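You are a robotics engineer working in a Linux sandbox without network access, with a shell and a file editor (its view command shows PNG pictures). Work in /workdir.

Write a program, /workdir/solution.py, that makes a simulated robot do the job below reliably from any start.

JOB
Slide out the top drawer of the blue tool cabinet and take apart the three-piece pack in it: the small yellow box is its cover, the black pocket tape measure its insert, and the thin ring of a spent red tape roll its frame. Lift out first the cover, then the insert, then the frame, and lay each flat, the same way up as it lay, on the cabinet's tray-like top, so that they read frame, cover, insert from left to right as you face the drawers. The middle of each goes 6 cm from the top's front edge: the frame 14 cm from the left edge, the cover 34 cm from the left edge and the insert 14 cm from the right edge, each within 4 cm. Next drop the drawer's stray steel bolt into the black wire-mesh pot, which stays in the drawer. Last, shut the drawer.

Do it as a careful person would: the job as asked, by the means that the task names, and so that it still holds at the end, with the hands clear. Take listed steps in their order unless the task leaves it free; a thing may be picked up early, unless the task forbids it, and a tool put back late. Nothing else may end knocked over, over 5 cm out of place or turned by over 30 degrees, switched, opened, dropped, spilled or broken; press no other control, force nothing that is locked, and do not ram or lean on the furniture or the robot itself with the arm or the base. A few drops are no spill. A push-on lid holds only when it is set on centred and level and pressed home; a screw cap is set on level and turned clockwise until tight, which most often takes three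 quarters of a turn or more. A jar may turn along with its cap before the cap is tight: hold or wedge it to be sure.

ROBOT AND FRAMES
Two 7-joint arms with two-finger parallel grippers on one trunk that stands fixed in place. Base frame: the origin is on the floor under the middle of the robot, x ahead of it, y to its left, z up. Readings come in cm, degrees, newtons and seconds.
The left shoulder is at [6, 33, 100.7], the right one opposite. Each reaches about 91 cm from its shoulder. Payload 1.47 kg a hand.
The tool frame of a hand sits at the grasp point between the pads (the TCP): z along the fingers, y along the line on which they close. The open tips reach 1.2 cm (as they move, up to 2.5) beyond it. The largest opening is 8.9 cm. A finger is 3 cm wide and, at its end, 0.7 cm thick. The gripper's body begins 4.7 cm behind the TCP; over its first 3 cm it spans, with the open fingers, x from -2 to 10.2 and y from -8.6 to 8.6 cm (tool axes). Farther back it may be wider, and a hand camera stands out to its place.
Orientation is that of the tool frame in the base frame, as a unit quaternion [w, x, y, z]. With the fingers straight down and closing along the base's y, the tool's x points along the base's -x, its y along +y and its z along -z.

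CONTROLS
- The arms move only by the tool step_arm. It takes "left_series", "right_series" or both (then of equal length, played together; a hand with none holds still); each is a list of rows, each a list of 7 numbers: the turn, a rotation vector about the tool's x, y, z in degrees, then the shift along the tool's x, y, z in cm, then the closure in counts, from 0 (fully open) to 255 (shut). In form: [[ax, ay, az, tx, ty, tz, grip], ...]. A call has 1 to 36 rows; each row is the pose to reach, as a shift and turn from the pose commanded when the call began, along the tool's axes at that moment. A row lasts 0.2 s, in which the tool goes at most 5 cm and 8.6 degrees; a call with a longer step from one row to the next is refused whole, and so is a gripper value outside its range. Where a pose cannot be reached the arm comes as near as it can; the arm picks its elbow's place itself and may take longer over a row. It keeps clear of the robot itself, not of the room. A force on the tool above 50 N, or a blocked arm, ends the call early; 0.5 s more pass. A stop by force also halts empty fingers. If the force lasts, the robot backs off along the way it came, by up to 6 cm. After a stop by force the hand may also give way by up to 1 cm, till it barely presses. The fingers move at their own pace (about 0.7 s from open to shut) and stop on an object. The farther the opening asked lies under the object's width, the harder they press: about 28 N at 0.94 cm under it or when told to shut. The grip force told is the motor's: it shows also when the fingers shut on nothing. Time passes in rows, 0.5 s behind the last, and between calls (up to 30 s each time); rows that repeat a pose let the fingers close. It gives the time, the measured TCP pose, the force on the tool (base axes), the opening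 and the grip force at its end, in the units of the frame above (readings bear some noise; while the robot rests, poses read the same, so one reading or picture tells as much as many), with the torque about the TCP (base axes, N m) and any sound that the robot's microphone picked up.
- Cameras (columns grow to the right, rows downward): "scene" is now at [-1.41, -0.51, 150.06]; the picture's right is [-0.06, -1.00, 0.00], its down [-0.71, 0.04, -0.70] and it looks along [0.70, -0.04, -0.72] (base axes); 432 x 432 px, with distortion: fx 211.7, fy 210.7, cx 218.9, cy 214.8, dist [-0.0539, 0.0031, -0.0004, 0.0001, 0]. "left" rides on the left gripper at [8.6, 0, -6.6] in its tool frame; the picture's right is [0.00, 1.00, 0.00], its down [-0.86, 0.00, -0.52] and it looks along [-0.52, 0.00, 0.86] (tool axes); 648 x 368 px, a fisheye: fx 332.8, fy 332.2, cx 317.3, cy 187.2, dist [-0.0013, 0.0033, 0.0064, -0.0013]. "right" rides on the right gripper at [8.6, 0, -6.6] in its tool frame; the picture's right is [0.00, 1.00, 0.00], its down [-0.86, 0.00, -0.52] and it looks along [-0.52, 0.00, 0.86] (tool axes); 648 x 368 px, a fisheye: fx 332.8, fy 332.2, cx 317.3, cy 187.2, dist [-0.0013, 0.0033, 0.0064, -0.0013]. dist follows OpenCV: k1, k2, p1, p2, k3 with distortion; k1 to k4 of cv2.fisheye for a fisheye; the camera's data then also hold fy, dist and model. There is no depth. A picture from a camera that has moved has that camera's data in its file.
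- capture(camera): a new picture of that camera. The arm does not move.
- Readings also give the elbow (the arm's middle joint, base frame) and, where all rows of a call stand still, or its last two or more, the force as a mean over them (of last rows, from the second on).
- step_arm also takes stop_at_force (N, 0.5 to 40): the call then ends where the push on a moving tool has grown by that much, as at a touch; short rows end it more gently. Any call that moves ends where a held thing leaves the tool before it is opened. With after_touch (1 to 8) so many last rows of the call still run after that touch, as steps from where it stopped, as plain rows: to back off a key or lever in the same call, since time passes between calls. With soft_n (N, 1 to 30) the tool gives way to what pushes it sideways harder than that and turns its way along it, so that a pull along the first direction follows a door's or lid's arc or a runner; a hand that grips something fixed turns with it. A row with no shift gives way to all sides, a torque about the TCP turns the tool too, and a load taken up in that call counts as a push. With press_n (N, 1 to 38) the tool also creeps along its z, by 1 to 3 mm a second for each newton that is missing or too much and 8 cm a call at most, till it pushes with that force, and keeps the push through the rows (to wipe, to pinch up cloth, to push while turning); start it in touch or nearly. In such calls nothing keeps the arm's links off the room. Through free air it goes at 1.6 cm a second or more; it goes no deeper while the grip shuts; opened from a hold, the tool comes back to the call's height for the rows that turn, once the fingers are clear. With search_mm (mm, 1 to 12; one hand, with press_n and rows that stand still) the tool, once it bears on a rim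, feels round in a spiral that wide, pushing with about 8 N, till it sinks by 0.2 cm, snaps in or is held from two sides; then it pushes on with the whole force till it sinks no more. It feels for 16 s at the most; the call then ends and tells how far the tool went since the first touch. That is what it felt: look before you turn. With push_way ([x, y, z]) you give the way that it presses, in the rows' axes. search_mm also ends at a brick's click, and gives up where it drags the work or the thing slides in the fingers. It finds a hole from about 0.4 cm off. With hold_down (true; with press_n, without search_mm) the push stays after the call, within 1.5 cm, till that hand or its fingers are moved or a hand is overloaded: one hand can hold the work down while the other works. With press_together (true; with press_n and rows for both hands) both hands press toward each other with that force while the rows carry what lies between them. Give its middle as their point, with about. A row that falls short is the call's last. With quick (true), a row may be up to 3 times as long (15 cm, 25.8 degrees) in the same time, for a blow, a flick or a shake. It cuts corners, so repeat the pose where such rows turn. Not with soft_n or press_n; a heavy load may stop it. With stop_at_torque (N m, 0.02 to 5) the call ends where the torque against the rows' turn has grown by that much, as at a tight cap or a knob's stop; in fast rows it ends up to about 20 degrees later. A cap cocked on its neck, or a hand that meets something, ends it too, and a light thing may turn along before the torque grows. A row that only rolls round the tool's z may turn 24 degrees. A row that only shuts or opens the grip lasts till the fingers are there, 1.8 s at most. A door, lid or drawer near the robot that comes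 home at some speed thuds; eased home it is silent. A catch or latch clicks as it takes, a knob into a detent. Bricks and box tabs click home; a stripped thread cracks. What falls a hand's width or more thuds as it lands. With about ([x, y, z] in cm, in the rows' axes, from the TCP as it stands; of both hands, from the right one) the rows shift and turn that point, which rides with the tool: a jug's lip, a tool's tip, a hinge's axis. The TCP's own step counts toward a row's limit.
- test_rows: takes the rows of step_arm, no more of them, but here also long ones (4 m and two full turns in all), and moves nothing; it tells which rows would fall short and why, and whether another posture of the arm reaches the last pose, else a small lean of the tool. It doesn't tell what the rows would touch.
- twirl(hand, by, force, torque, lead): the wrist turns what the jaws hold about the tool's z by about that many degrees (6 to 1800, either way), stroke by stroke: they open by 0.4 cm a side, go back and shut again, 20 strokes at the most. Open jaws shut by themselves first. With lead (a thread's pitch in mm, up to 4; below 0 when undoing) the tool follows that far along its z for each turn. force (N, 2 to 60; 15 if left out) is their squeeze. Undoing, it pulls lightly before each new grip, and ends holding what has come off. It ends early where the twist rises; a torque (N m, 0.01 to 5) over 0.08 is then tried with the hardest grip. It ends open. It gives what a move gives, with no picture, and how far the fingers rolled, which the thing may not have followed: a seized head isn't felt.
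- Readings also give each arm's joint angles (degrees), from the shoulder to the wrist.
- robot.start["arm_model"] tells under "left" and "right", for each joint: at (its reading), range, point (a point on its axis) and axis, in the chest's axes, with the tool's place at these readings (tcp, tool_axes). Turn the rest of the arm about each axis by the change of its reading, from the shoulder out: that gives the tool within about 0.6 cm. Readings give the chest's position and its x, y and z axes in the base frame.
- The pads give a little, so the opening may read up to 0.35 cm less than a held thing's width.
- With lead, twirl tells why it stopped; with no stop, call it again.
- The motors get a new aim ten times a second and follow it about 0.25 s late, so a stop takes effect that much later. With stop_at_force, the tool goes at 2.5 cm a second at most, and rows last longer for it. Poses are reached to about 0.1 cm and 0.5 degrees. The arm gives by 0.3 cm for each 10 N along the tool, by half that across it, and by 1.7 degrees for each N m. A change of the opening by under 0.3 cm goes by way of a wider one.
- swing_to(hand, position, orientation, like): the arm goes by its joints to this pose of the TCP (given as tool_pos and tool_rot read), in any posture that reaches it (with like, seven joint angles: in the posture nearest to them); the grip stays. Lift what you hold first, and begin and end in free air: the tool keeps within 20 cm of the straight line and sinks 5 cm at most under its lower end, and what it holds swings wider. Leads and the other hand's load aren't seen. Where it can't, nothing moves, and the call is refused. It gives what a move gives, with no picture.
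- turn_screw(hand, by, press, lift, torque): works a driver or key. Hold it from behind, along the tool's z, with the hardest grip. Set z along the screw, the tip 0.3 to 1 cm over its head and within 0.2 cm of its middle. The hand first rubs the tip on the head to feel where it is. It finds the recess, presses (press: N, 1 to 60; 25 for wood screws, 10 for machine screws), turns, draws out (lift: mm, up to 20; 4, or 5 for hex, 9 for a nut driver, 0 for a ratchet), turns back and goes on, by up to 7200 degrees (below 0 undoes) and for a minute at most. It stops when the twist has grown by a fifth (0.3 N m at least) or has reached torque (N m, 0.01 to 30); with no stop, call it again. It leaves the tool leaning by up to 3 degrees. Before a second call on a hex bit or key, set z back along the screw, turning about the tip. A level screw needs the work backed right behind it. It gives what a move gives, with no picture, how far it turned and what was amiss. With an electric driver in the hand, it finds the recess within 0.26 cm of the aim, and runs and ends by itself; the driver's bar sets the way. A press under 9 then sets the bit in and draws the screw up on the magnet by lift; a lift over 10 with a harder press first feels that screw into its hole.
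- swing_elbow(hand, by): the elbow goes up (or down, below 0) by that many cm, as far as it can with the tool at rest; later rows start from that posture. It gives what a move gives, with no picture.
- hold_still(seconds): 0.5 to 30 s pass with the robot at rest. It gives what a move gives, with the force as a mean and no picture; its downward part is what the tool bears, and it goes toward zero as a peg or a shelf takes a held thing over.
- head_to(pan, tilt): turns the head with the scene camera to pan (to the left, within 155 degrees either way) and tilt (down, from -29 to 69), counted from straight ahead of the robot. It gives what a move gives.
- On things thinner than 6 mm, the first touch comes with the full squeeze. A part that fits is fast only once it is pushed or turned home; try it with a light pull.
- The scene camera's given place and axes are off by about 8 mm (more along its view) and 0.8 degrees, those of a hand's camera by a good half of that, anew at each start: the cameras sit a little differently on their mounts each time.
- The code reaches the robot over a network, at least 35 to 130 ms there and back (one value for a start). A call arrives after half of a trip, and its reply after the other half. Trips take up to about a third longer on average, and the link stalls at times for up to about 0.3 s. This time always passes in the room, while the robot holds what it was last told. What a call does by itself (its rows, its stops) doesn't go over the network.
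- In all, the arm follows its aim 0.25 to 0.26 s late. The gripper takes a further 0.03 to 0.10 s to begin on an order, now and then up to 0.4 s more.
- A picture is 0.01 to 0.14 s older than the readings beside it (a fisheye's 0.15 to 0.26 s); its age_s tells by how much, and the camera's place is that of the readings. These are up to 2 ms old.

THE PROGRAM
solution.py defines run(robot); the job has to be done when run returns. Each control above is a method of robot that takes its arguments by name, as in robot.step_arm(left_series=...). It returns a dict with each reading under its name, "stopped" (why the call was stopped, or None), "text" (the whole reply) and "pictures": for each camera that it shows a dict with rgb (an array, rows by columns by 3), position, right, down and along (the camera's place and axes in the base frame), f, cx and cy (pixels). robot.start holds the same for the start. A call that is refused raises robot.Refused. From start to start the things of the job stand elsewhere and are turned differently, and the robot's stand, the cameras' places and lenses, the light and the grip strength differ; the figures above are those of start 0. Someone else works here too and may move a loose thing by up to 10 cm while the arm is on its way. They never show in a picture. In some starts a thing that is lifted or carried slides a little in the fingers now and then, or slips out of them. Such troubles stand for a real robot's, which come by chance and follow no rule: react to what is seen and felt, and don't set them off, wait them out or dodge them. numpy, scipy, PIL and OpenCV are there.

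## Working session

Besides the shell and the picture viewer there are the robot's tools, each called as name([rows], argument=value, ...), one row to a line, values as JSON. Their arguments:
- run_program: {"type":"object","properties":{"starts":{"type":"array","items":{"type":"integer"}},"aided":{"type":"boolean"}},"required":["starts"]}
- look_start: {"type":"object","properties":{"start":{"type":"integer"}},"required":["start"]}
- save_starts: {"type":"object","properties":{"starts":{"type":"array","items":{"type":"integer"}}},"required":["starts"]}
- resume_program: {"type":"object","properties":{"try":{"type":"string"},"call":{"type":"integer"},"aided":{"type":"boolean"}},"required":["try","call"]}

Start 0 reads:
time_s: 0.0
left_tool_pos: [37.06, 12.61, 123.14]
left_tool_rot: [0.0, 0.0, 1.0, 0.0]
left_ft_force: [-0.3, 0.3, -1.3]
left_wrist_torque: [-0.01, 0.01, -0.04]
left_finger_gap: 8.87
left_gripper_force: 0.1
left_joint angles: [54.8, -12.7, -17.0, 85.1, -3.9, 107.1, -143.0]
left_elbow: [6.47, 35.07, 130.69]
right_tool_pos: [36.79, -13.37, 119.93]
right_tool_rot: [0.0, 0.0, 1.0, 0.0]
right_ft_force: [0.1, 0.7, 0.0]
right_wrist_torque: [0.02, -0.01, 0.02]
right_finger_gap: 8.89
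right_gripper_force: 0.1
right_joint angles: [60.2, -17.7, -20.8, 94.7, -6.3, 101.8, -141.0]
right_elbow: [5.43, -37.65, 130.3]
chest position: [0.0, -0.01, 100.7]
chest axes: [[1.0, -0.0004, 0.0], [0.0004, 1.0, 0.0], [0.0, 0.0, 1.0]]
head pan, tilt: [-3.3, 45.7]
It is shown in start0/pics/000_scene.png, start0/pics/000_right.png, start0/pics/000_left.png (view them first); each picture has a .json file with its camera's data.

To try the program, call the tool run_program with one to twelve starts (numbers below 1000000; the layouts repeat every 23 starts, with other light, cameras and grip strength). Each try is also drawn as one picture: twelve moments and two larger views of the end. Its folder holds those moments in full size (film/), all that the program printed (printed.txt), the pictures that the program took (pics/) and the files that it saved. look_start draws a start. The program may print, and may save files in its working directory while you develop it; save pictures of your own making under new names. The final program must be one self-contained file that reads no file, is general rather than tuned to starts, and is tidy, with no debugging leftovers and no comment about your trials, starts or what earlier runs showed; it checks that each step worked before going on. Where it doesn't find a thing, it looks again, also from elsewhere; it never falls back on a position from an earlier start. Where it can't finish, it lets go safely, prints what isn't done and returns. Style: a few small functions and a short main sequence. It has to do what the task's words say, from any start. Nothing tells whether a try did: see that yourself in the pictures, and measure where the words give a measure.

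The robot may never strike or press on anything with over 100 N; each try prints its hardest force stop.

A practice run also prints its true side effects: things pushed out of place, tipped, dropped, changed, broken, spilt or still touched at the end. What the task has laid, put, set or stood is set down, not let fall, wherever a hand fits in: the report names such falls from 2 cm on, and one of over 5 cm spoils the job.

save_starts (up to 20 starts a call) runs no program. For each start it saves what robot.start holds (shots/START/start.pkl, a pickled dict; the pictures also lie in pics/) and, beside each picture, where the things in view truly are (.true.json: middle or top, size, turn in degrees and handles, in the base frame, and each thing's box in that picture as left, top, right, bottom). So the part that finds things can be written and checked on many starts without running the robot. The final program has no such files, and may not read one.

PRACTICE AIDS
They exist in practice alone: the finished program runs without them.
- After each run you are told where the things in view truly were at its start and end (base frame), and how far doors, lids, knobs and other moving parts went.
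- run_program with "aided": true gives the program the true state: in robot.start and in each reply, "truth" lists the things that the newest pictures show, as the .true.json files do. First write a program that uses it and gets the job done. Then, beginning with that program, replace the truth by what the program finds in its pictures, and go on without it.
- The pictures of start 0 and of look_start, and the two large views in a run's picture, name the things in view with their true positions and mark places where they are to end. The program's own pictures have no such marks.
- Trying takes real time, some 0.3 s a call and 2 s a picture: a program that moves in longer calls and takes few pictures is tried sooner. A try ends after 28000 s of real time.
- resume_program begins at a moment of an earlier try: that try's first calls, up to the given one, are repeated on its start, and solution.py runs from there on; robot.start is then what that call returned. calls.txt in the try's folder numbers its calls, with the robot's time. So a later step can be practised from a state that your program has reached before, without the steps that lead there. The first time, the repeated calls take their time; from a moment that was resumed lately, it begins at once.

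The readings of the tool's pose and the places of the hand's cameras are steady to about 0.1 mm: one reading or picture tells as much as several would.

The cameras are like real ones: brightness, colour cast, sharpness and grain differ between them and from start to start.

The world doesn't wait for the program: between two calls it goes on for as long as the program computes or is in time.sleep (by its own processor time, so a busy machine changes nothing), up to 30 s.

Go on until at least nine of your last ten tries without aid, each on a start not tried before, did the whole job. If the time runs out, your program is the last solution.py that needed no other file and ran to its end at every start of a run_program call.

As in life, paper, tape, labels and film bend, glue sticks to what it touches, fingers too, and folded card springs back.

```bash
cd /workdir; ls -laR . | head -50; cat start0/pics/*.json; nproc; free -g; python -c "import cv2, scipy, numpy; print(cv2.__version__, scipy.__version__, numpy.__version__)"; python --version
```

```text
.:
total 16
drwxr-xr-x  4 agent agent 4096 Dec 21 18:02 .
drwxr-xr-x 22 root  root  4096 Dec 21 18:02 ..
drwxr-xr-x  2 agent agent 4096 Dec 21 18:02 pics
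drwxr-xr-x  3 agent agent 4096 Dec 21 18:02 start0

./pics:
total 8
drwxr-xr-x 2 agent agent 4096 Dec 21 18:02 .
drwxr-xr-x 4 agent agent 4096 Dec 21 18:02 ..

./start0:
total 12
drwxr-xr-x 3 agent agent 4096 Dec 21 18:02 .
drwxr-xr-x 4 agent agent 4096 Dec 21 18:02 ..
drwxr-xr-x 2 agent agent 4096 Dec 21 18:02 pics

./start0/pics:
total 736
drwxr-xr-x 2 agent agent   4096 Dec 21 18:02 .
drwxr-xr-x 3 agent agent   4096 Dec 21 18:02 ..
-rw-r--r-- 1 agent agent    271 Jan  1  1970 000_left.json
-rw-r--r-- 1 agent agent 253470 Jan  1  1970 000_left.png
-rw-r--r-- 1 agent agent    271 Jan  1  1970 000_right.json
-rw-r--r-- 1 agent agent 256889 Jan  1  1970 000_right.png
-rw-r--r-- 1 agent agent    275 Jan  1  1970 000_scene.json
-rw-r--r-- 1 agent agent 218448 Jan  1  1970 000_scene.png
{"position": [28.46, 12.67, 129.77], "right": [0.0006, 1.0, 0.0003], "down": [0.8555, -0.0007, 0.5178], "along": [0.5178, -0.0001, -0.8555], "f": 332.8, "cx": 317.3, "cy": 187.2, "fy": 332.2, "dist": [-0.0013, 0.0033, 0.0064, -0.0013], "model": "fisheye", "age_s": 0.187}{"position": [28.12, -13.31, 126.66], "right": [0.0004, 1.0, 0.0003], "down": [0.8557, -0.0005, 0.5175], "along": [0.5175, 0.0001, -0.8557], "f": 332.8, "cx": 317.3, "cy": 187.2, "fy": 332.2, "dist": [-0.0013, 0.0033, 0.0064, -0.0013], "model": "fisheye", "age_s": 0.255}{"position": [-1.41, -0.51, 150.06], "right": [-0.058, -0.9983, 0.0], "down": [-0.7144, 0.0415, -0.6985], "along": [0.6973, -0.0405, -0.7156], "f": 211.7, "cx": 218.9, "cy": 214.8, "fy": 210.7, "dist": [-0.0539, 0.0031, -0.0004, 0.0001, 0], "model": "radial", "age_s": 0.032}2
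               total        used        free      shared  buff/cache   available
Mem:               3           0           3           0           0           3
Swap:              0           0           0
4.12.0 1.16.1 2.3.5
Python 3.13.15
```

View /workdir/start0/pics/000_scene.png

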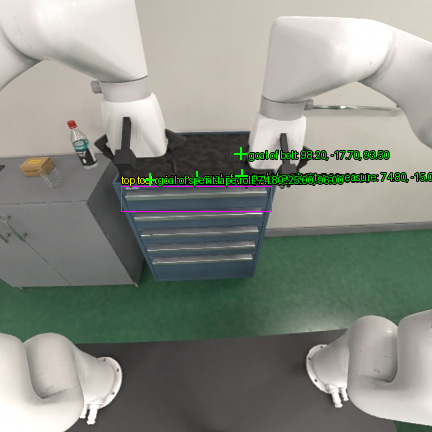

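View /workdir/start0/pics/000_left.png

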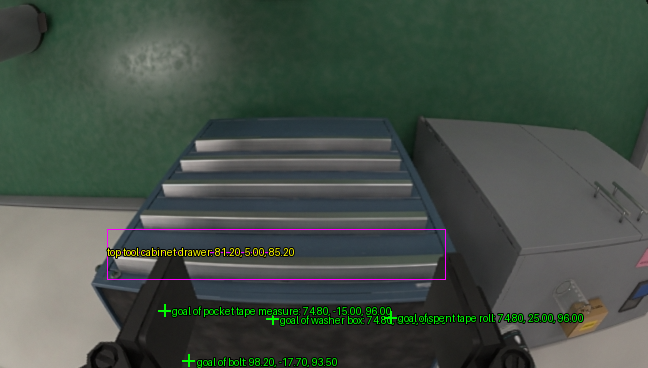

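View /workdir/start0/pics/000_right.png

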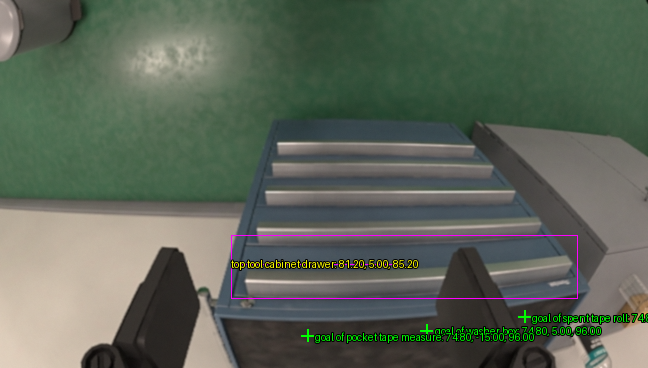

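save_starts(starts=[0,1,2,3,4,5,6,7,8,9,10,11])

```text
shots/0: start.pkl, pics/000_scene.true.json, pics/000_right.true.json, pics/000_left.true.json
shots/1: start.pkl, pics/000_scene.true.json, pics/000_right.true.json, pics/000_left.true.json
shots/2: start.pkl, pics/000_scene.true.json, pics/000_right.true.json, pics/000_left.true.json
shots/3: start.pkl, pics/000_scene.true.json, pics/000_right.true.json, pics/000_left.true.json
shots/4: start.pkl, pics/000_scene.true.json, pics/000_right.true.json, pics/000_left.true.json
shots/5: start.pkl, pics/000_scene.true.json, pics/000_right.true.json, pics/000_left.true.json
shots/6: start.pkl, pics/000_scene.true.json, pics/000_right.true.json, pics/000_left.true.json
shots/7: start.pkl, pics/000_scene.true.json, pics/000_right.true.json, pics/000_left.true.json
shots/8: start.pkl, pics/000_scene.true.json, pics/000_right.true.json, pics/000_left.true.json
shots/9: start.pkl, pics/000_scene.true.json, pics/000_right.true.json, pics/000_left.true.json
shots/10: start.pkl, pics/000_scene.true.json, pics/000_right.true.json, pics/000_left.true.json
shots/11: start.pkl, pics/000_scene.true.json, pics/000_right.true.json, pics/000_left.true.json
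```

look_start(start=1)

```text
time_s: 0.0
left_tool_pos: [33.99, 19.47, 121.92]
left_tool_rot: [0.0, 0.0, 1.0, 0.0]
left_ft_force: [-0.2, -0.1, -0.4]
left_wrist_torque: [0.02, -0.01, -0.02]
left_finger_gap: 8.88
left_gripper_force: 0.1
left_joint angles: [67.9, -28.6, -25.6, 97.5, -12.6, 108.3, -139.0]
left_elbow: [4.47, 43.1, 128.73]
right_tool_pos: [35.88, -15.71, 122.98]
right_tool_rot: [0.0, 0.0, 1.0, 0.0]
right_ft_force: [-0.2, 0.1, -0.2]
right_wrist_torque: [0.02, -0.01, 0.0]
right_finger_gap: 8.89
right_gripper_force: 0.1
right_joint angles: [68.2, -20.0, -26.6, 89.9, -9.3, 107.9, -140.0]
right_elbow: [6.32, -39.2, 129.91]
chest position: [0.01, 0.01, 100.7]
chest axes: [[1.0, 0.0, 0.0], [0.0, 1.0, 0.0], [0.0, 0.0, 1.0]]
head pan, tilt: [1.6, 50.8]
pictures: runs/002_start1/pics/000_scene.png, runs/002_start1/pics/000_right.png, runs/002_start1/pics/000_left.png
```

```bash
cd /workdir; cat shots/0/pics/000_scene.true.json; echo; cat shots/0/pics/000_left.true.json; echo; ls shots/0/pics; python -c "
import pickle
s=pickle.load(open('shots/0/start.pkl','rb'))
for k,v in s.items():
    if k=='pictures':
        for c,p in v.items(): print(c,{a:(b if a!='rgb' else b.shape) for a,b in p.items()})
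    else: print(k,repr(v))
"
```

```text
{"time_s": 0.0, "things": [{"name": "top tool cabinet drawer", "centre": [81.2, 5.0, 85.2], "handles": [[65.6, 5.0, 91.2]], "moves": "slides", "axis": [-1.0, 0.0, 0.0], "now": 0.0, "shut_open": [0.0, 37.5], "box": [121, 186, 271, 211]}, {"name": "tool cabinet top", "top": [91.8, 5.0, 96.0], "size": [65.6, 43.6], "yaw": -90.0}]}
{"time_s": 0.0, "things": [{"name": "top tool cabinet drawer", "centre": [81.2, 5.0, 85.2], "handles": [[65.6, 5.0, 91.2]], "moves": "slides", "axis": [-1.0, 0.0, 0.0], "now": 0.0, "shut_open": [0.0, 37.5], "box": [107, 229, 445, 279]}, {"name": "tool cabinet top", "top": [91.8, 5.0, 96.0], "size": [65.6, 43.6], "yaw": -90.0}]}
000_left.json
000_left.png
000_left.true.json
000_right.json
000_right.png
000_right.true.json
000_scene.json
000_scene.png
000_scene.true.json
stopped None
text 'time_s: 0.0\nleft_tool_pos: [37.06, 12.61, 123.14]\nleft_tool_rot: [0.0, 0.0, 1.0, 0.0]\nleft_ft_force: [-0.3, 0.3, -1.3]\nleft_wrist_torque: [-0.01, 0.01, -0.04]\nleft_finger_gap: 8.87\nleft_gripper_force: 0.1\nleft_joint angles: [54.8, -12.7, -17.0, 85.1, -3.9, 107.1, -143.0]\nleft_elbow: [6.47, 35.07, 130.69]\nright_tool_pos: [36.79, -13.37, 119.93]\nright_tool_rot: [0.0, 0.0, 1.0, 0.0]\nright_ft_force: [0.1, 0.7, 0.0]\nright_wrist_torque: [0.02, -0.01, 0.02]\nright_finger_gap: 8.89\nright_gripper_force: 0.1\nright_joint angles: [60.2, -17.7, -20.8, 94.7, -6.3, 101.8, -141.0]\nright_elbow: [5.43, -37.65, 130.3]\nchest position: [0.0, -0.01, 100.7]\nchest axes: [[1.0, -0.0004, 0.0], [0.0004, 1.0, 0.0], [0.0, 0.0, 1.0]]\nhead pan, tilt: [-3.3, 45.7]'
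time_s 0.0
left_tool_pos [37.06, 12.61, 123.14]
left_tool_rot [0.0, 0.0, 1.0, 0.0]
left_ft_force [-0.3, 0.3, -1.3]
left_wrist_torque [-0.01, 0.01, -0.04]
left_finger_gap 8.87
left_gripper_force 0.1
left_joint angles [54.8, -12.7, -17.0, 85.1, -3.9, 107.1, -143.0]
left_elbow [6.47, 35.07, 130.69]
right_tool_pos [36.79, -13.37, 119.93]
right_tool_rot [0.0, 0.0, 1.0, 0.0]
right_ft_force [0.1, 0.7, 0.0]
right_wrist_torque [0.02, -0.01, 0.02]
right_finger_gap 8.89
right_gripper_force 0.1
right_joint angles [60.2, -17.7, -20.8, 94.7, -6.3, 101.8, -141.0]
right_elbow [5.43, -37.65, 130.3]
chest position [0.0, -0.01, 100.7]
chest axes [[1.0, -0.0004, 0.0], [0.0004, 1.0, 0.0], [0.0, 0.0, 1.0]]
head pan, tilt [-3.3, 45.7]
scene {'position': array([ -1.41,  -0.51, 150.06]), 'right': array([-0.058 , -0.9983,  0.    ]), 'down': array([-0.7144,  0.0415, -0.6985]), 'along': array([ 0.6973, -0.0405, -0.7156]), 'f': 211.7, 'cx': 218.9, 'cy': 214.8, 'fy': 210.7, 'dist': array([-0.0539,  0.0031, -0.0004,  0.0001,  0.    ]), 'model': 'radial', 'age_s': 0.032, 'rgb': (432, 432, 3)}
right {'position': array([ 28.12, -13.31, 126.66]), 'right': array([4.e-04, 1.e+00, 3.e-04]), 'down': array([ 8.557e-01, -5.000e-04,  5.175e-01]), 'along': array([ 5.175e-01,  1.000e-04, -8.557e-01]), 'f': 332.8, 'cx': 317.3, 'cy': 187.2, 'fy': 332.2, 'dist': array([-0.0013,  0.0033,  0.0064, -0.0013]), 'model': 'fisheye', 'age_s': 0.255, 'rgb': (368, 648, 3)}
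left {'position': array([ 28.46,  12.67, 129.77]), 'right': array([6.e-04, 1.e+00, 3.e-04]), 'down': array([ 8.555e-01, -7.000e-04,  5.178e-01]), 'along': array([ 5.178e-01, -1.000e-04, -8.555e-01]), 'f': 332.8, 'cx': 317.3, 'cy': 187.2, 'fy': 332.2, 'dist': array([-0.0013,  0.0033,  0.0064, -0.0013]), 'model': 'fisheye', 'age_s': 0.187, 'rgb': (368, 648, 3)}
arm_model {'left': {'at': [54.78, -12.71, -16.99, 85.08, -3.86, 107.05, -142.98], 'range': [[-175.0, 175.0], [-116.0, 118.0], [-175.0, 175.0], [-3.0, 181.0], [-175.0, 175.0], [-95.0, 178.0], [-175.0, 175.0]], 'point': [[6.0, 33.0, 0.0], [6.0, 33.0, 0.0], [2.28, 38.27, 28.58], [6.36, 35.15, 29.69], [31.0, 17.2, 47.12], [31.0, 17.2, 47.12], [37.07, 12.63, 37.42]], 'axis': [[0.0, 0.0, -1.0], [0.8169, 0.5768, 0.0], [0.1269, -0.1797, -0.9755], [0.6168, 0.7845, -0.0643], [-0.7631, 0.576, -0.2932], [0.6024, 0.7982, 0.0], [0.0, -0.0001, 1.0]], 'slides': [False, False, False, False, False, False, False], 'tcp': [37.07, 12.63, 22.44], 'tool_axes': [[-1.0, 0.0004, 0.0001], [0.0004, 1.0, 0.0001], [0.0, 0.0001, -1.0]]}, 'right': {'at': [60.22, -17.66, -20.84, 94.73, -6.33, 101.77, -140.98], 'range': [[-175.0, 175.0], [-116.0, 118.0], [-175.0, 175.0], [-3.0, 181.0], [-175.0, 175.0], [-95.0, 178.0], [-175.0, 175.0]], 'point': [[6.0, -33.0, 0.0], [6.0, -33.0, 0.0], [1.58, -40.72, 27.92], [5.53, -37.59, 29.41], [30.9, -18.14, 43.93], [30.9, -18.14, 43.93], [36.81, -13.36, 34.23]], 'axis': [[0.0, 0.0, 1.0], [-0.868, 0.4966, 0.0], [-0.1507, -0.2634, 0.9529], [-0.6429, 0.7583, 0.1079], [0.7609, 0.616, 0.204], [-0.6292, 0.7772, 0.0], [0.0, 0.0, -1.0]], 'slides': [False, False, False, False, False, False, False], 'tcp': [36.81, -13.36, 19.26], 'tool_axes': [[-1.0, 0.0004, 0.0], [0.0004, 1.0, 0.0], [0.0, 0.0, -1.0]]}}
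```

save_starts(starts=[12,13,14,15,16,17,18,19,20,21,22])

```text
shots/12: start.pkl, pics/000_scene.true.json, pics/000_right.true.json, pics/000_left.true.json
shots/13: start.pkl, pics/000_scene.true.json, pics/000_right.true.json, pics/000_left.true.json
shots/14: start.pkl, pics/000_scene.true.json, pics/000_right.true.json, pics/000_left.true.json
shots/15: start.pkl, pics/000_scene.true.json, pics/000_right.true.json, pics/000_left.true.json
shots/16: start.pkl, pics/000_scene.true.json, pics/000_right.true.json, pics/000_left.true.json
shots/17: start.pkl, pics/000_scene.true.json, pics/000_right.true.json, pics/000_left.true.json
shots/18: start.pkl, pics/000_scene.true.json, pics/000_right.true.json, pics/000_left.true.json
shots/19: start.pkl, pics/000_scene.true.json, pics/000_right.true.json, pics/000_left.true.json
shots/20: start.pkl, pics/000_scene.true.json, pics/000_right.true.json, pics/000_left.true.json
shots/21: start.pkl, pics/000_scene.true.json, pics/000_right.true.json, pics/000_left.true.json
shots/22: start.pkl, pics/000_scene.true.json, pics/000_right.true.json, pics/000_left.true.json
```

```bash
cd /workdir; for i in $(seq 0 22); do python -c "
import json,pickle
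t=json.load(open('shots/$i/pics/000_scene.true.json'))
s=pickle.load(open('shots/$i/start.pkl','rb'))
print($i, [ {k:v for k,v in x.items() if k not in('box','moves','now','name')} for x in t['things']], s['left_tool_pos'], s['right_tool_pos'], s['head pan, tilt'], s['chest position'])
"; done
python -c "
from PIL import Image
ims=[Image.open(f'shots/{i}/pics/000_scene.png') for i in range(23)]
for k in range(2):
    W=Image.new('RGB',(432*4,432*3))
    for j,im in enumerate(ims[k*12:k*12+12]): W.paste(im,(432*(j%4),432*(j//4)))
    W.save(f'pics/m{k}.png')
"
```

```text
0 [{'centre': [81.2, 5.0, 85.2], 'handles': [[65.6, 5.0, 91.2]], 'axis': [-1.0, 0.0, 0.0], 'shut_open': [0.0, 37.5]}, {'top': [91.8, 5.0, 96.0], 'size': [65.6, 43.6], 'yaw': -90.0}] [37.06, 12.61, 123.14] [36.79, -13.37, 119.93] [-3.3, 45.7] [0.0, -0.01, 100.7]
1 [{'centre': [81.2, 5.0, 85.2], 'handles': [[65.6, 5.0, 91.2]], 'axis': [-1.0, 0.0, 0.0], 'shut_open': [0.0, 37.5]}, {'top': [91.8, 5.0, 96.0], 'size': [65.6, 43.6], 'yaw': -90.0}] [33.99, 19.47, 121.92] [35.88, -15.71, 122.98] [1.6, 50.8] [0.01, 0.01, 100.7]
2 [{'centre': [76.2, 5.0, 85.2], 'handles': [[60.6, 5.0, 91.2]], 'axis': [-1.0, 0.0, 0.0], 'shut_open': [0.0, 37.5]}, {'top': [86.8, 5.0, 96.0], 'size': [65.6, 43.6], 'yaw': -90.0}] [35.18, 17.19, 120.99] [37.91, -9.77, 117.25] [-1.4, 56.1] [-0.01, 0.01, 100.7]
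3 [{'centre': [81.2, 5.0, 85.2], 'handles': [[65.6, 5.0, 91.2]], 'axis': [-1.0, 0.0, 0.0], 'shut_open': [0.0, 37.5]}, {'top': [91.8, 5.0, 96.0], 'size': [65.6, 43.6], 'yaw': -90.0}] [35.2, 17.2, 115.71] [36.51, -14.13, 114.99] [3.6, 44.9] [0.01, -0.01, 100.67]
4 [{'centre': [81.2, 5.0, 85.2], 'handles': [[65.6, 5.0, 91.2]], 'axis': [-1.0, 0.0, 0.0], 'shut_open': [0.0, 37.5]}, {'top': [91.8, 5.0, 96.0], 'size': [65.6, 43.6], 'yaw': -90.0}] [34.61, 18.31, 124.34] [35.69, -16.09, 118.94] [-3.0, 45.7] [0.02, 0.01, 100.7]
5 [{'centre': [57.4, -57.4, 85.2], 'handles': [[46.4, -46.4, 91.2]], 'axis': [-0.71, 0.71, 0.0], 'shut_open': [0.0, 37.5]}, {'top': [64.9, -64.9, 96.0], 'size': [65.6, 43.6], 'yaw': -135.0}] [31.86, -3.37, 115.16] [39.61, -49.76, 114.87] [-33.7, 45.4] [0.0, 0.0, 100.71]
6 [{'centre': [86.2, 0.0, 85.2], 'handles': [[70.6, 0.0, 91.2]], 'axis': [-1.0, 0.0, 0.0], 'shut_open': [0.0, 37.5]}, {'top': [96.8, 0.0, 96.0], 'size': [65.6, 43.6], 'yaw': -90.0}] [35.92, 15.59, 117.69] [36.94, -12.98, 119.66] [4.8, 43.1] [0.02, 0.01, 100.69]
7 [{'centre': [81.2, 0.0, 85.2], 'handles': [[65.6, 0.0, 91.2]], 'axis': [-1.0, 0.0, 0.0], 'shut_open': [0.0, 37.5]}, {'top': [91.8, 0.0, 96.0], 'size': [65.6, 43.6], 'yaw': -90.0}] [36.14, 15.03, 120.96] [33.28, -20.62, 119.35] [3.3, 47.9] [-0.01, 0.0, 100.68]
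8 [{'centre': [76.2, 0.0, 85.2], 'handles': [[60.6, 0.0, 91.2]], 'axis': [-1.0, 0.0, 0.0], 'shut_open': [0.0, 37.5]}, {'top': [86.8, 0.0, 96.0], 'size': [65.6, 43.6], 'yaw': -90.0}] [37.09, 12.5, 115.46] [33.06, -21.02, 119.22] [2.7, 55.1] [0.01, -0.01, 100.7]
9 [{'centre': [76.2, 10.0, 85.2], 'handles': [[60.6, 10.0, 91.2]], 'axis': [-1.0, 0.0, 0.0], 'shut_open': [0.0, 37.5]}, {'top': [86.8, 10.0, 96.0], 'size': [65.6, 43.6], 'yaw': -90.0}] [32.88, 21.26, 117.94] [37.8, -10.15, 122.7] [11.1, 44.7] [-0.01, 0.01, 100.7]
10 [{'centre': [81.2, 5.0, 85.2], 'handles': [[65.6, 5.0, 91.2]], 'axis': [-1.0, 0.0, 0.0], 'shut_open': [0.0, 37.5]}, {'top': [91.8, 5.0, 96.0], 'size': [65.6, 43.6], 'yaw': -90.0}] [37.31, 11.87, 122.91] [37.22, -12.18, 120.49] [1.7, 52.6] [0.01, -0.01, 100.7]
11 [{'centre': [81.2, 5.0, 85.2], 'handles': [[65.6, 5.0, 91.2]], 'axis': [-1.0, 0.0, 0.0], 'shut_open': [0.0, 37.5]}, {'top': [91.8, 5.0, 96.0], 'size': [65.6, 43.6], 'yaw': -90.0}] [36.85, 13.13, 123.34] [37.67, -10.67, 120.82] [1.4, 44.6] [0.02, -0.01, 100.72]
12 [{'centre': [76.2, 5.0, 85.2], 'handles': [[60.6, 5.0, 91.2]], 'axis': [-1.0, 0.0, 0.0], 'shut_open': [0.0, 37.5]}, {'top': [86.8, 5.0, 96.0], 'size': [65.6, 43.6], 'yaw': -90.0}] [36.66, 13.8, 118.43] [37.54, -11.14, 118.06] [6.2, 42.8] [-0.01, 0.0, 100.7]
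13 [{'centre': [81.2, 0.0, 85.2], 'handles': [[65.6, 0.0, 91.2]], 'axis': [-1.0, 0.0, 0.0], 'shut_open': [0.0, 37.5]}, {'top': [91.8, 0.0, 96.0], 'size': [65.6, 43.6], 'yaw': -90.0}] [37.57, 11.01, 117.11] [33.47, -20.3, 119.07] [-2.6, 52.0] [-0.01, 0.01, 100.7]
14 [{'centre': [76.2, 5.0, 85.2], 'handles': [[60.6, 5.0, 91.2]], 'axis': [-1.0, 0.0, 0.0], 'shut_open': [0.0, 37.5]}, {'top': [86.8, 5.0, 96.0], 'size': [65.6, 43.6], 'yaw': -90.0}] [35.06, 17.41, 116.88] [37.75, -10.4, 114.2] [2.1, 55.3] [-0.0, -0.01, 100.7]
15 [{'centre': [81.2, 5.0, 85.2], 'handles': [[65.6, 5.0, 91.2]], 'axis': [-1.0, 0.0, 0.0], 'shut_open': [0.0, 37.5]}, {'top': [91.8, 5.0, 96.0], 'size': [65.6, 43.6], 'yaw': -90.0}] [35.47, 16.57, 120.75] [30.89, -8.47, 124.78] [1.7, 42.6] [0.01, -0.01, 100.68]
16 [{'centre': [76.2, 5.0, 85.2], 'handles': [[60.6, 5.0, 91.2]], 'axis': [-1.0, 0.0, 0.0], 'shut_open': [0.0, 37.5]}, {'top': [86.8, 5.0, 96.0], 'size': [65.6, 43.6], 'yaw': -90.0}] [36.92, 13.1, 124.76] [37.25, -12.09, 119.41] [4.2, 44.0] [-0.01, 0.01, 100.7]
17 [{'centre': [81.2, 5.0, 85.2], 'handles': [[65.6, 5.0, 91.2]], 'axis': [-1.0, 0.0, 0.0], 'shut_open': [0.0, 37.5]}, {'top': [91.8, 5.0, 96.0], 'size': [65.6, 43.6], 'yaw': -90.0}] [35.45, 16.65, 115.02] [36.66, -13.72, 116.76] [6.6, 51.7] [0.0, 0.01, 100.68]
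18 [{'centre': [64.5, -57.4, 85.2], 'handles': [[53.5, -46.4, 91.2]], 'axis': [-0.71, 0.71, 0.0], 'shut_open': [0.0, 37.5]}, {'top': [72.0, -64.9, 96.0], 'size': [65.6, 43.6], 'yaw': -135.0}] [38.64, -6.37, 111.99] [18.64, -71.02, 122.27] [-44.2, 39.9] [0.0, 0.0, 100.71]
19 [{'centre': [60.9, -60.9, 85.2], 'handles': [[49.9, -49.9, 91.2]], 'axis': [-0.71, 0.71, 0.0], 'shut_open': [0.0, 37.5]}, {'top': [68.4, -68.4, 96.0], 'size': [65.6, 43.6], 'yaw': -135.0}] [32.0, -1.42, 123.29] [36.68, -49.07, 114.54] [-32.2, 46.4] [0.01, -0.01, 100.68]
20 [{'centre': [76.2, 5.0, 85.2], 'handles': [[60.6, 5.0, 91.2]], 'axis': [-1.0, 0.0, 0.0], 'shut_open': [0.0, 37.5]}, {'top': [86.8, 5.0, 96.0], 'size': [65.6, 43.6], 'yaw': -90.0}] [34.23, 19.03, 116.08] [35.86, -15.74, 121.38] [8.9, 57.0] [0.01, 0.0, 100.71]
21 [{'centre': [86.2, 0.0, 85.2], 'handles': [[70.6, 0.0, 91.2]], 'axis': [-1.0, 0.0, 0.0], 'shut_open': [0.0, 37.5]}, {'top': [96.8, 0.0, 96.0], 'size': [65.6, 43.6], 'yaw': -90.0}] [36.19, 14.99, 122.87] [30.48, -9.84, 125.37] [4.0, 43.2] [-0.01, -0.0, 100.7]
22 [{'centre': [81.2, 0.0, 85.2], 'handles': [[65.6, 0.0, 91.2]], 'axis': [-1.0, 0.0, 0.0], 'shut_open': [0.0, 37.5]}, {'top': [91.8, 0.0, 96.0], 'size': [65.6, 43.6], 'yaw': -90.0}] [35.51, 16.49, 115.79] [36.62, -13.86, 120.8] [-4.3, 43.7] [0.01, 0.01, 100.7]
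```

View /workdir/pics/m0.png

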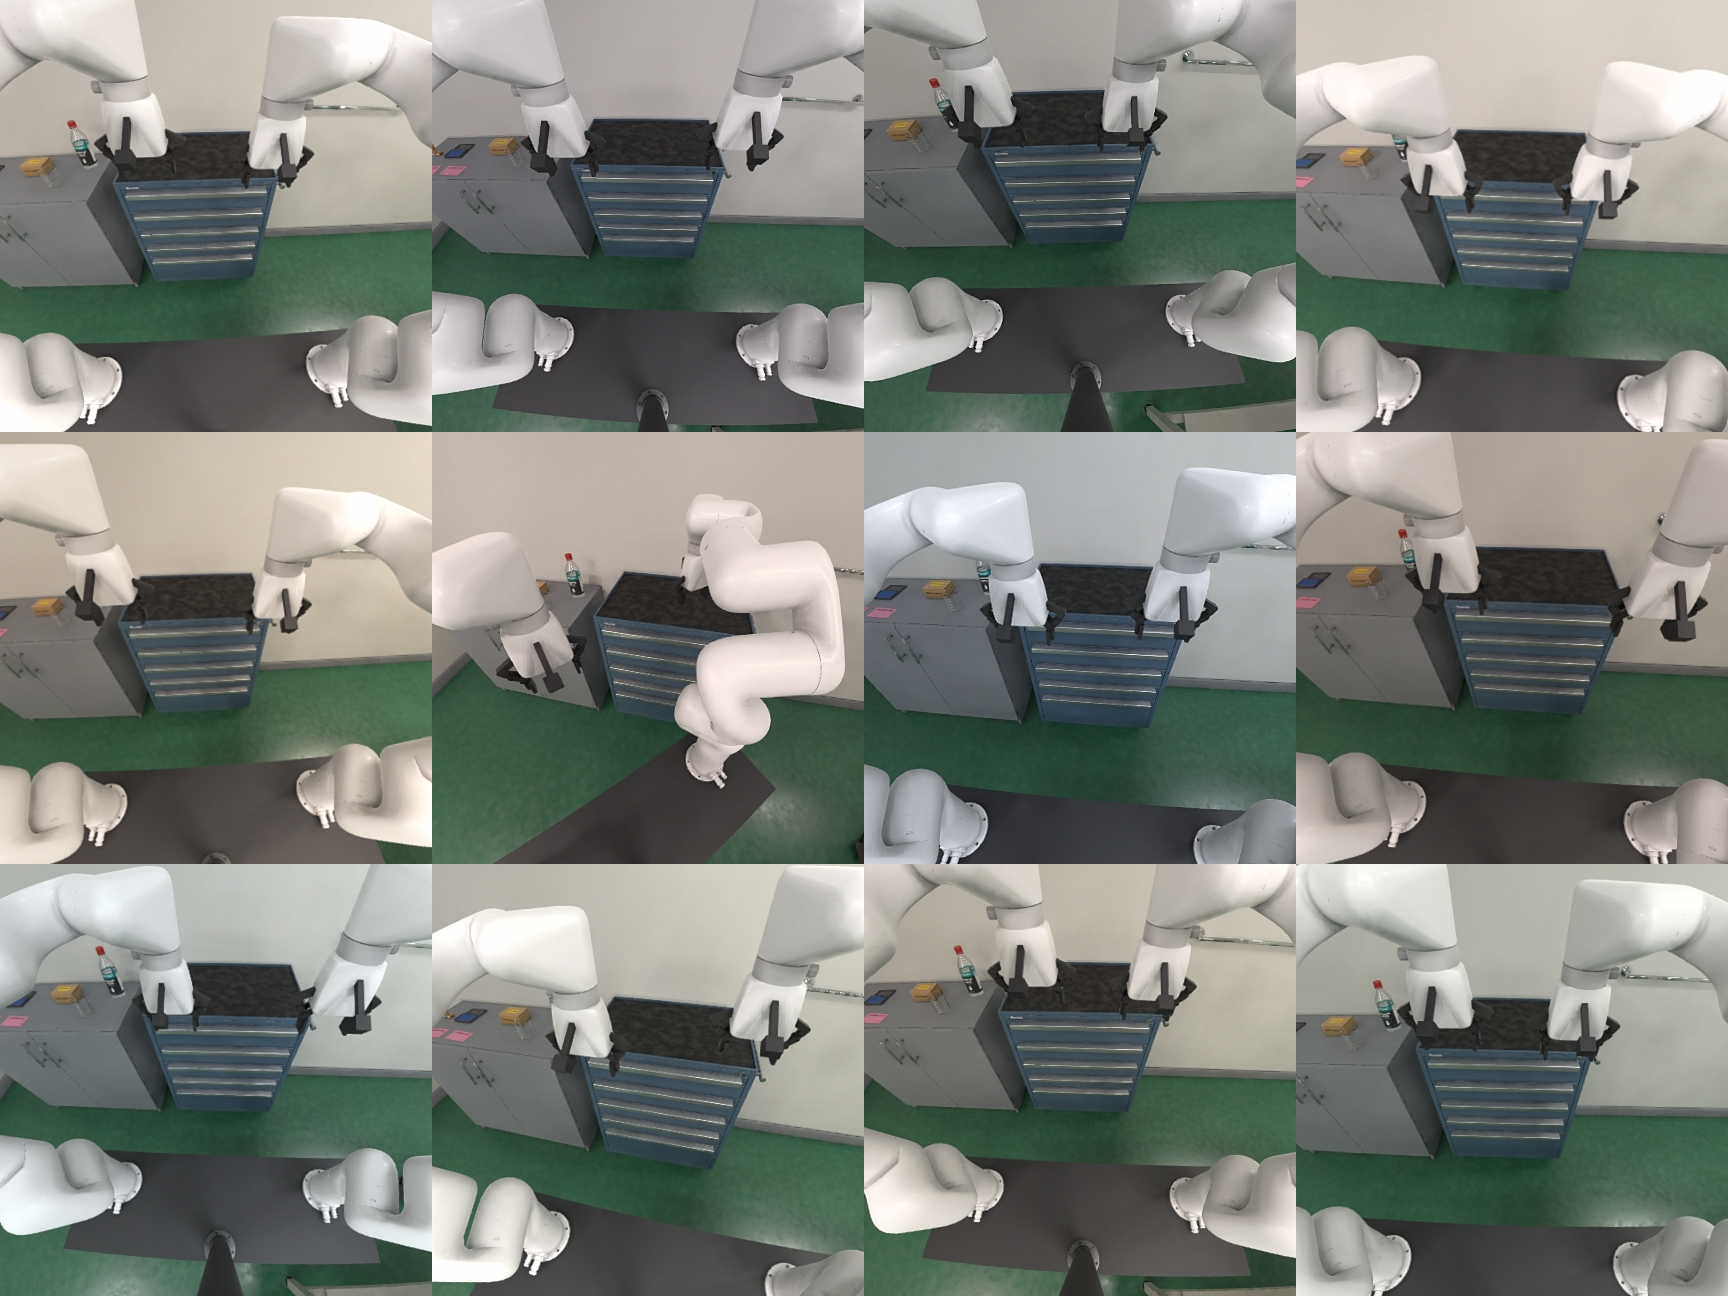

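View /workdir/pics/m1.png

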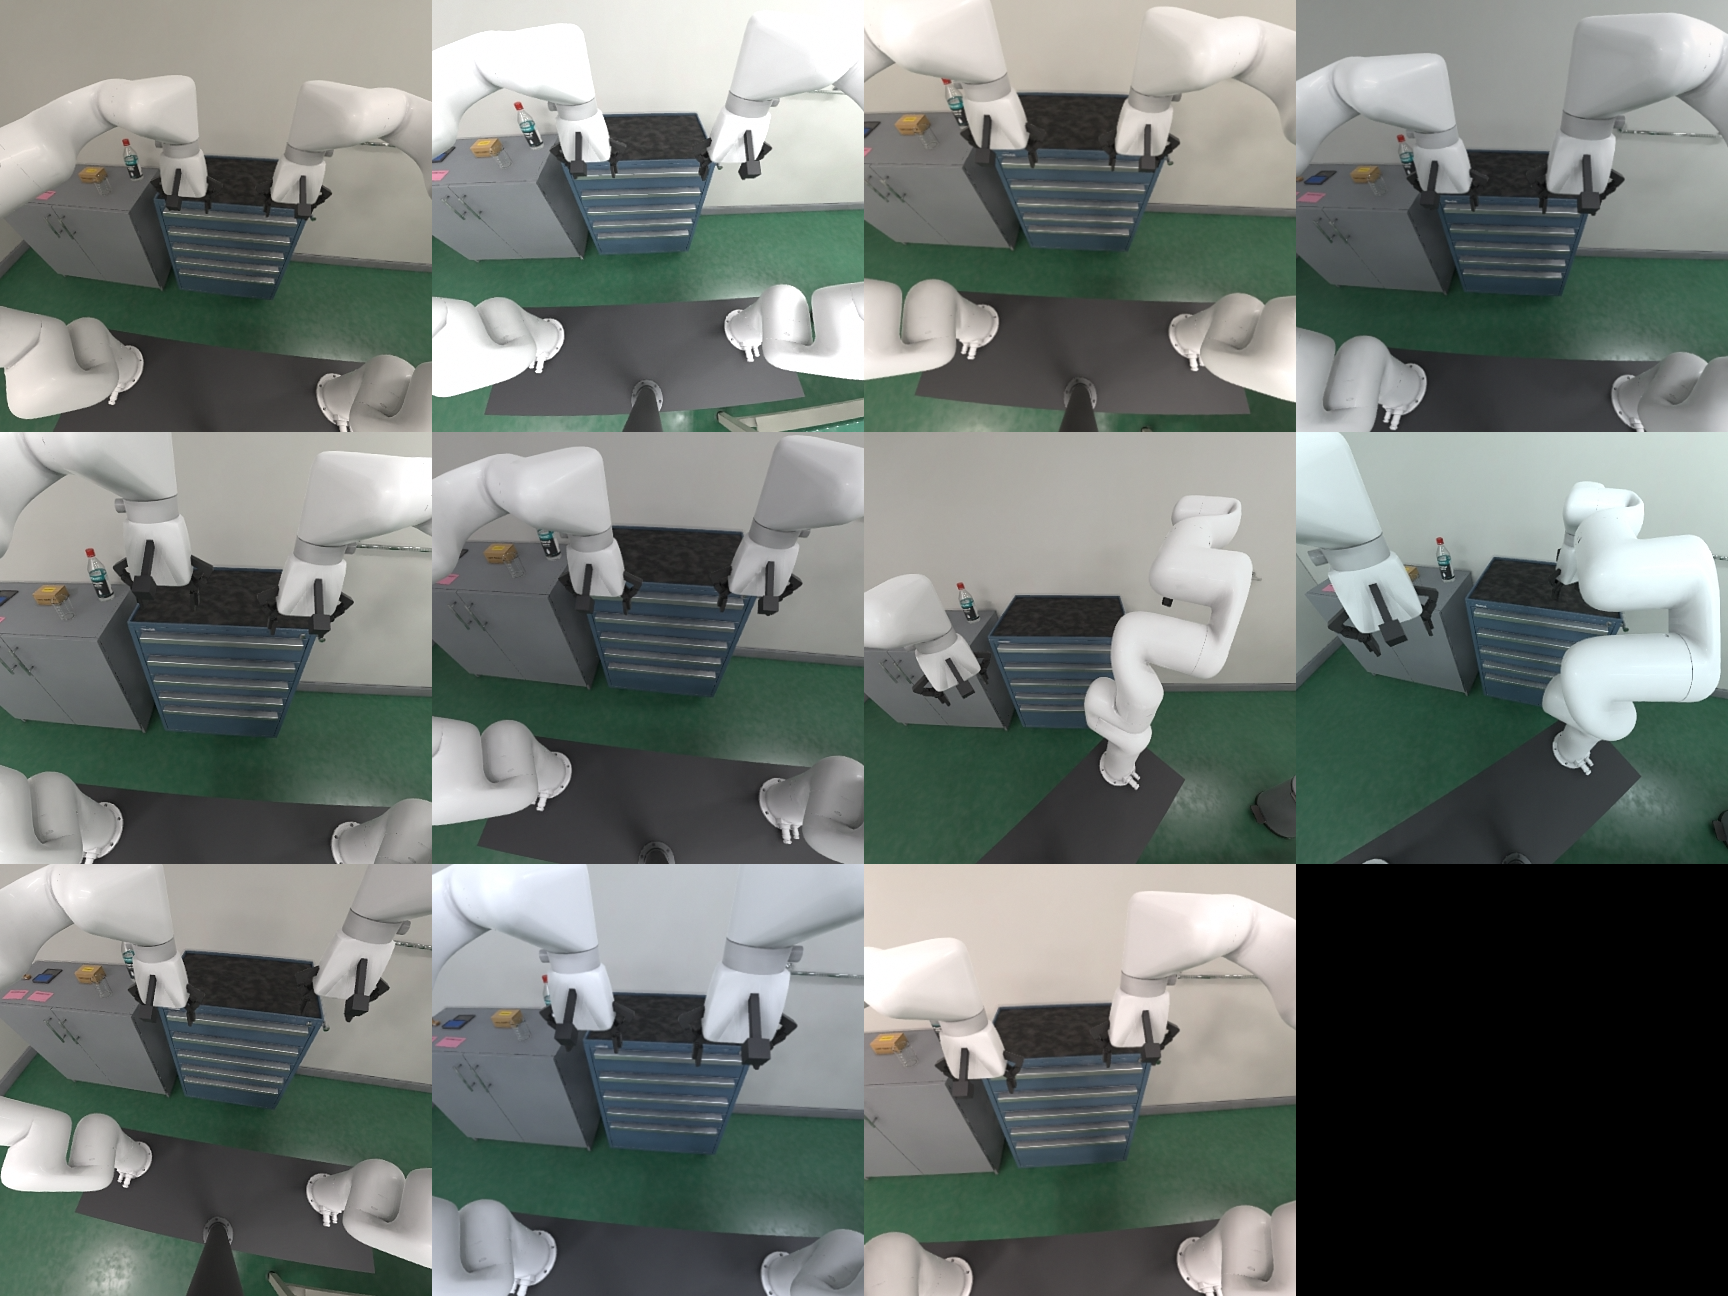

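```bash
mkdir -p /workdir/dev && cd /workdir/dev && cat > base.py <<'EOF'
import numpy as np, cv2, pickle, json
from scipy.spatial.transform import Rotation as Rot
np.set_printoptions(precision=2, suppress=True, linewidth=200)
def q2R(q): return Rot.from_quat([q[1],q[2],q[3],q[0]]).as_matrix()
def R2q(R):
    q=Rot.from_matrix(R).as_quat(); return [float(q[3]),float(q[0]),float(q[1]),float(q[2])]
DOWN=np.diag([-1.,1,-1])
def Rz(d): return Rot.from_euler('z',d,degrees=True).as_matrix()
def Ry(d): return Rot.from_euler('y',d,degrees=True).as_matrix()
def Rx(d): return Rot.from_euler('x',d,degrees=True).as_matrix()
class Bot:
    def __init__(s,robot):
        s.r=robot; s.last=robot.start; s.grip={'left':0,'right':0}; s.n=0
    def pose(s,h): return np.array(s.last[h+'_tool_pos']), q2R(s.last[h+'_tool_rot'])
    def rows(s,h,p,R,grip,step=4.5,turn=8):
        p0,R0=s.pose(h)
        d=R0.T@(np.array(p,float)-p0); w=Rot.from_matrix(R0.T@R).as_rotvec(degrees=True)
        n=int(max(1,np.ceil(np.linalg.norm(d)/step),np.ceil(np.linalg.norm(w)/turn)))
        return [[*map(float,w*k/n),*map(float,d*k/n),grip] for k in range(1,n+1)]
    def move(s,h,p,R=None,grip=None,step=4.5,hold=0,**kw):
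        if R is None: R=s.pose(h)[1]
        if grip is not None: s.grip[h]=grip
        rows=s.rows(h,p,R,s.grip[h],step)
        rows+= [rows[-1]]*hold
        s.last=s.r.step_arm(**{h+'_series':rows[:36]},**kw)
        L=s.last
        print('move',h,np.array(p),'->',L[h+'_tool_pos'],'F',L[h+'_ft_force'],'T',L[h+'_wrist_torque'],'gap',L[h+'_finger_gap'],L[h+'_gripper_force'],'J',L[h+'_joint angles'],L['stopped'], list(L.get('pictures',{})))
        return L
    def snap(s,cam,name):
        r=s.r.capture(camera=cam)
        pic=r['pictures'][cam]
        pickle.dump({'pic':pic,'truth':r.get('truth'),'r':{k:v for k,v in r.items() if k!='pictures'}},open(name+'.pkl','wb'))
        return pic
EOF
cat > e1.py <<'EOF'
def run(robot):
    b=Bot(robot)
    print(robot.start.get('truth'))
    r=b.move('right',[40,-40,120],DOWN)
    print(r['text'])
    print(r.keys())
    b.move('left',[55,25,104],DOWN)
    b.snap('left','a')
    b.move('left',[55,25,92],Ry(-45)@DOWN)
    b.snap('left','b')
    b.move('left',[52,25,88],Ry(-80)@DOWN)
    b.snap('left','c')
    b.move('left',[50,25,105],DOWN)
    b.move('left',[57,42,100],Rz(-60)@Ry(-30)@DOWN)
    b.snap('left','d')
    b.move('left',[58,44,94],Rz(-70)@Ry(-45)@DOWN)
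    r=b.snap('left','e')
    r=robot.test_rows(left_series=[[0,0,0,0,0,5,0],[0,0,0,0,0,105,0]])
    print(r)
EOF
cat base.py e1.py > ../solution.py
```

```text
(no output)
```

run_program(starts=[0], aided=true)

```text
start 0: the program ran to its end; ended at 17 s after 13 calls; force stops 0; side effects: none; picture: runs/004_start0/film.png
truly, at the start (base frame, cm): top tool cabinet drawer middle [81.2, 5.0, 85.2], slid to 0.0 (shut 0.0, open 37.5); tool cabinet top top [91.8, 5.0, 96.0], turned -90.0 degrees
truly, at the end (base frame, cm): top tool cabinet drawer middle [81.2, 5.0, 85.2], slid to 0.0 (shut 0.0, open 37.5); tool cabinet top top [91.8, 5.0, 96.0], turned -90.0 degrees
truly, parts that move: top tool cabinet drawer slides from 0 (shut) to 375 (open) mm: 0 at the start, 0 to 0 on the way, 0 at the end; second tool cabinet drawer slides from 0 (shut) to 375 (open) mm: 0 at the start, 0 to 0 on the way, 0 at the end
wrist_torque: [-0.02, 0.0, -0.02]
right_finger_gap: 8.89
right_gripper_force: 0.0
right_joint angles: [55.1, -31.5, -42.0, 96.6, -21.2, 106.8, -168.8]
right_elbow: [1.9, -44.82, 127.58]
right joints allow a turn about the tool's z of: [360.0, -50.0]
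chest position: [-0.01, -0.0, 100.7]
chest axes: [[1.0, 0.0, 0.0001], [0.0, 1.0, -0.0001], [-0.0001, 0.0001, 1.0]]
head pan, tilt: [-3.3, 45.7]
dict_keys(['stopped', 'text', 'time_s', 'left_tool_pos', 'left_tool_rot', 'left_ft_force', 'left_wrist_torque', 'left_finger_gap', 'left_gripper_force', 'left_joint angles', 'left_elbow', 'right_tool_pos', 'right_tool_rot', 'right_ft_force', 'right_wrist_torque', 'right_finger_gap', 'right_gripper_force', 'right_joint angles', 'right_elbow', "right joints allow a turn about the tool's z of", 'chest position', 'chest axes', 'head pan, tilt', 'truth', 'pictures'])
move left [ 55  25 104] -> [54.62, 24.75, 104.03] F [-0.6, -0.4, -0.1] T [0.02, 0.03, 0.03] gap 8.87 0.0 J [42.5, 3.2, -33.8, 101.7, 1.8, 75.6, -171.8] None []
move left [55 25 92] -> [55.55, 25.39, 92.02] F [-0.1, 0.2, 0.3] T [0.01, 0.0, 0.03] gap 8.87 0.0 J [34.5, -2.4, -33.3, 137.6, -107.8, 2.1, -72.2] None []
move left [52 25 88] -> [51.88, 24.89, 88.06] F [0.8, -0.6, -0.3] T [0.04, -0.02, -0.01] gap 8.87 0.0 J [46.2, 1.2, -28.6, 160.3, -160.6, 61.8, -5.3] None []
move left [ 50  25 105] -> [49.69, 24.7, 104.78] F [0.7, -0.3, 0.0] T [0.01, -0.05, -0.04] gap 8.87 0.0 J [49.8, -8.8, -36.1, 111.3, -5.5, 75.6, -164.7] None []
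move left [ 57  42 100] -> [54.83, 36.63, 101.74] F [-0.4, 0.1, 0.1] T [-0.02, 0.01, -0.03] gap 8.87 0.1 J [120.8, -109.7, -38.6, 112.5, -90.0, 123.3, -175.4] None []
move left [58 44 94] -> [54.8, 36.58, 101.67] F [0.1, -0.7, 0.0] T [0.02, -0.02, 0.01] gap 8.87 0.0 J [120.7, -109.8, -38.7, 112.7, -90.0, 123.3, -175.4] None []
{'stopped': None, 'text': 'left hand would fall short: row 1, 2 (row 1: joint 7 at its end (1 is at the shoulder); short by 3.7 cm and 0.0 degrees; no clear posture reaches the last pose from here)', 'left hand would fall short': 'row 1, 2 (row 1: joint 7 at its end (1 is at the shoulder); short by 3.7 cm and 0.0 degrees; no clear posture reaches the last pose from here)', 'truth': [{'name': 'top tool cabinet drawer', 'centre': [81.2, 5.0, 85.2], 'handles': [[65.6, 5.0, 91.2]], 'moves': 'slides', 'axis': [-1.0, 0.0, 0.0], 'now': 0.0, 'shut_open': [0.0, 37.5]}, {'name': 'tool cabinet top', 'top': [91.8, 5.0, 96.0], 'size': [65.6, 43.6], 'yaw': -90.0}], 'pictures': {}}
```

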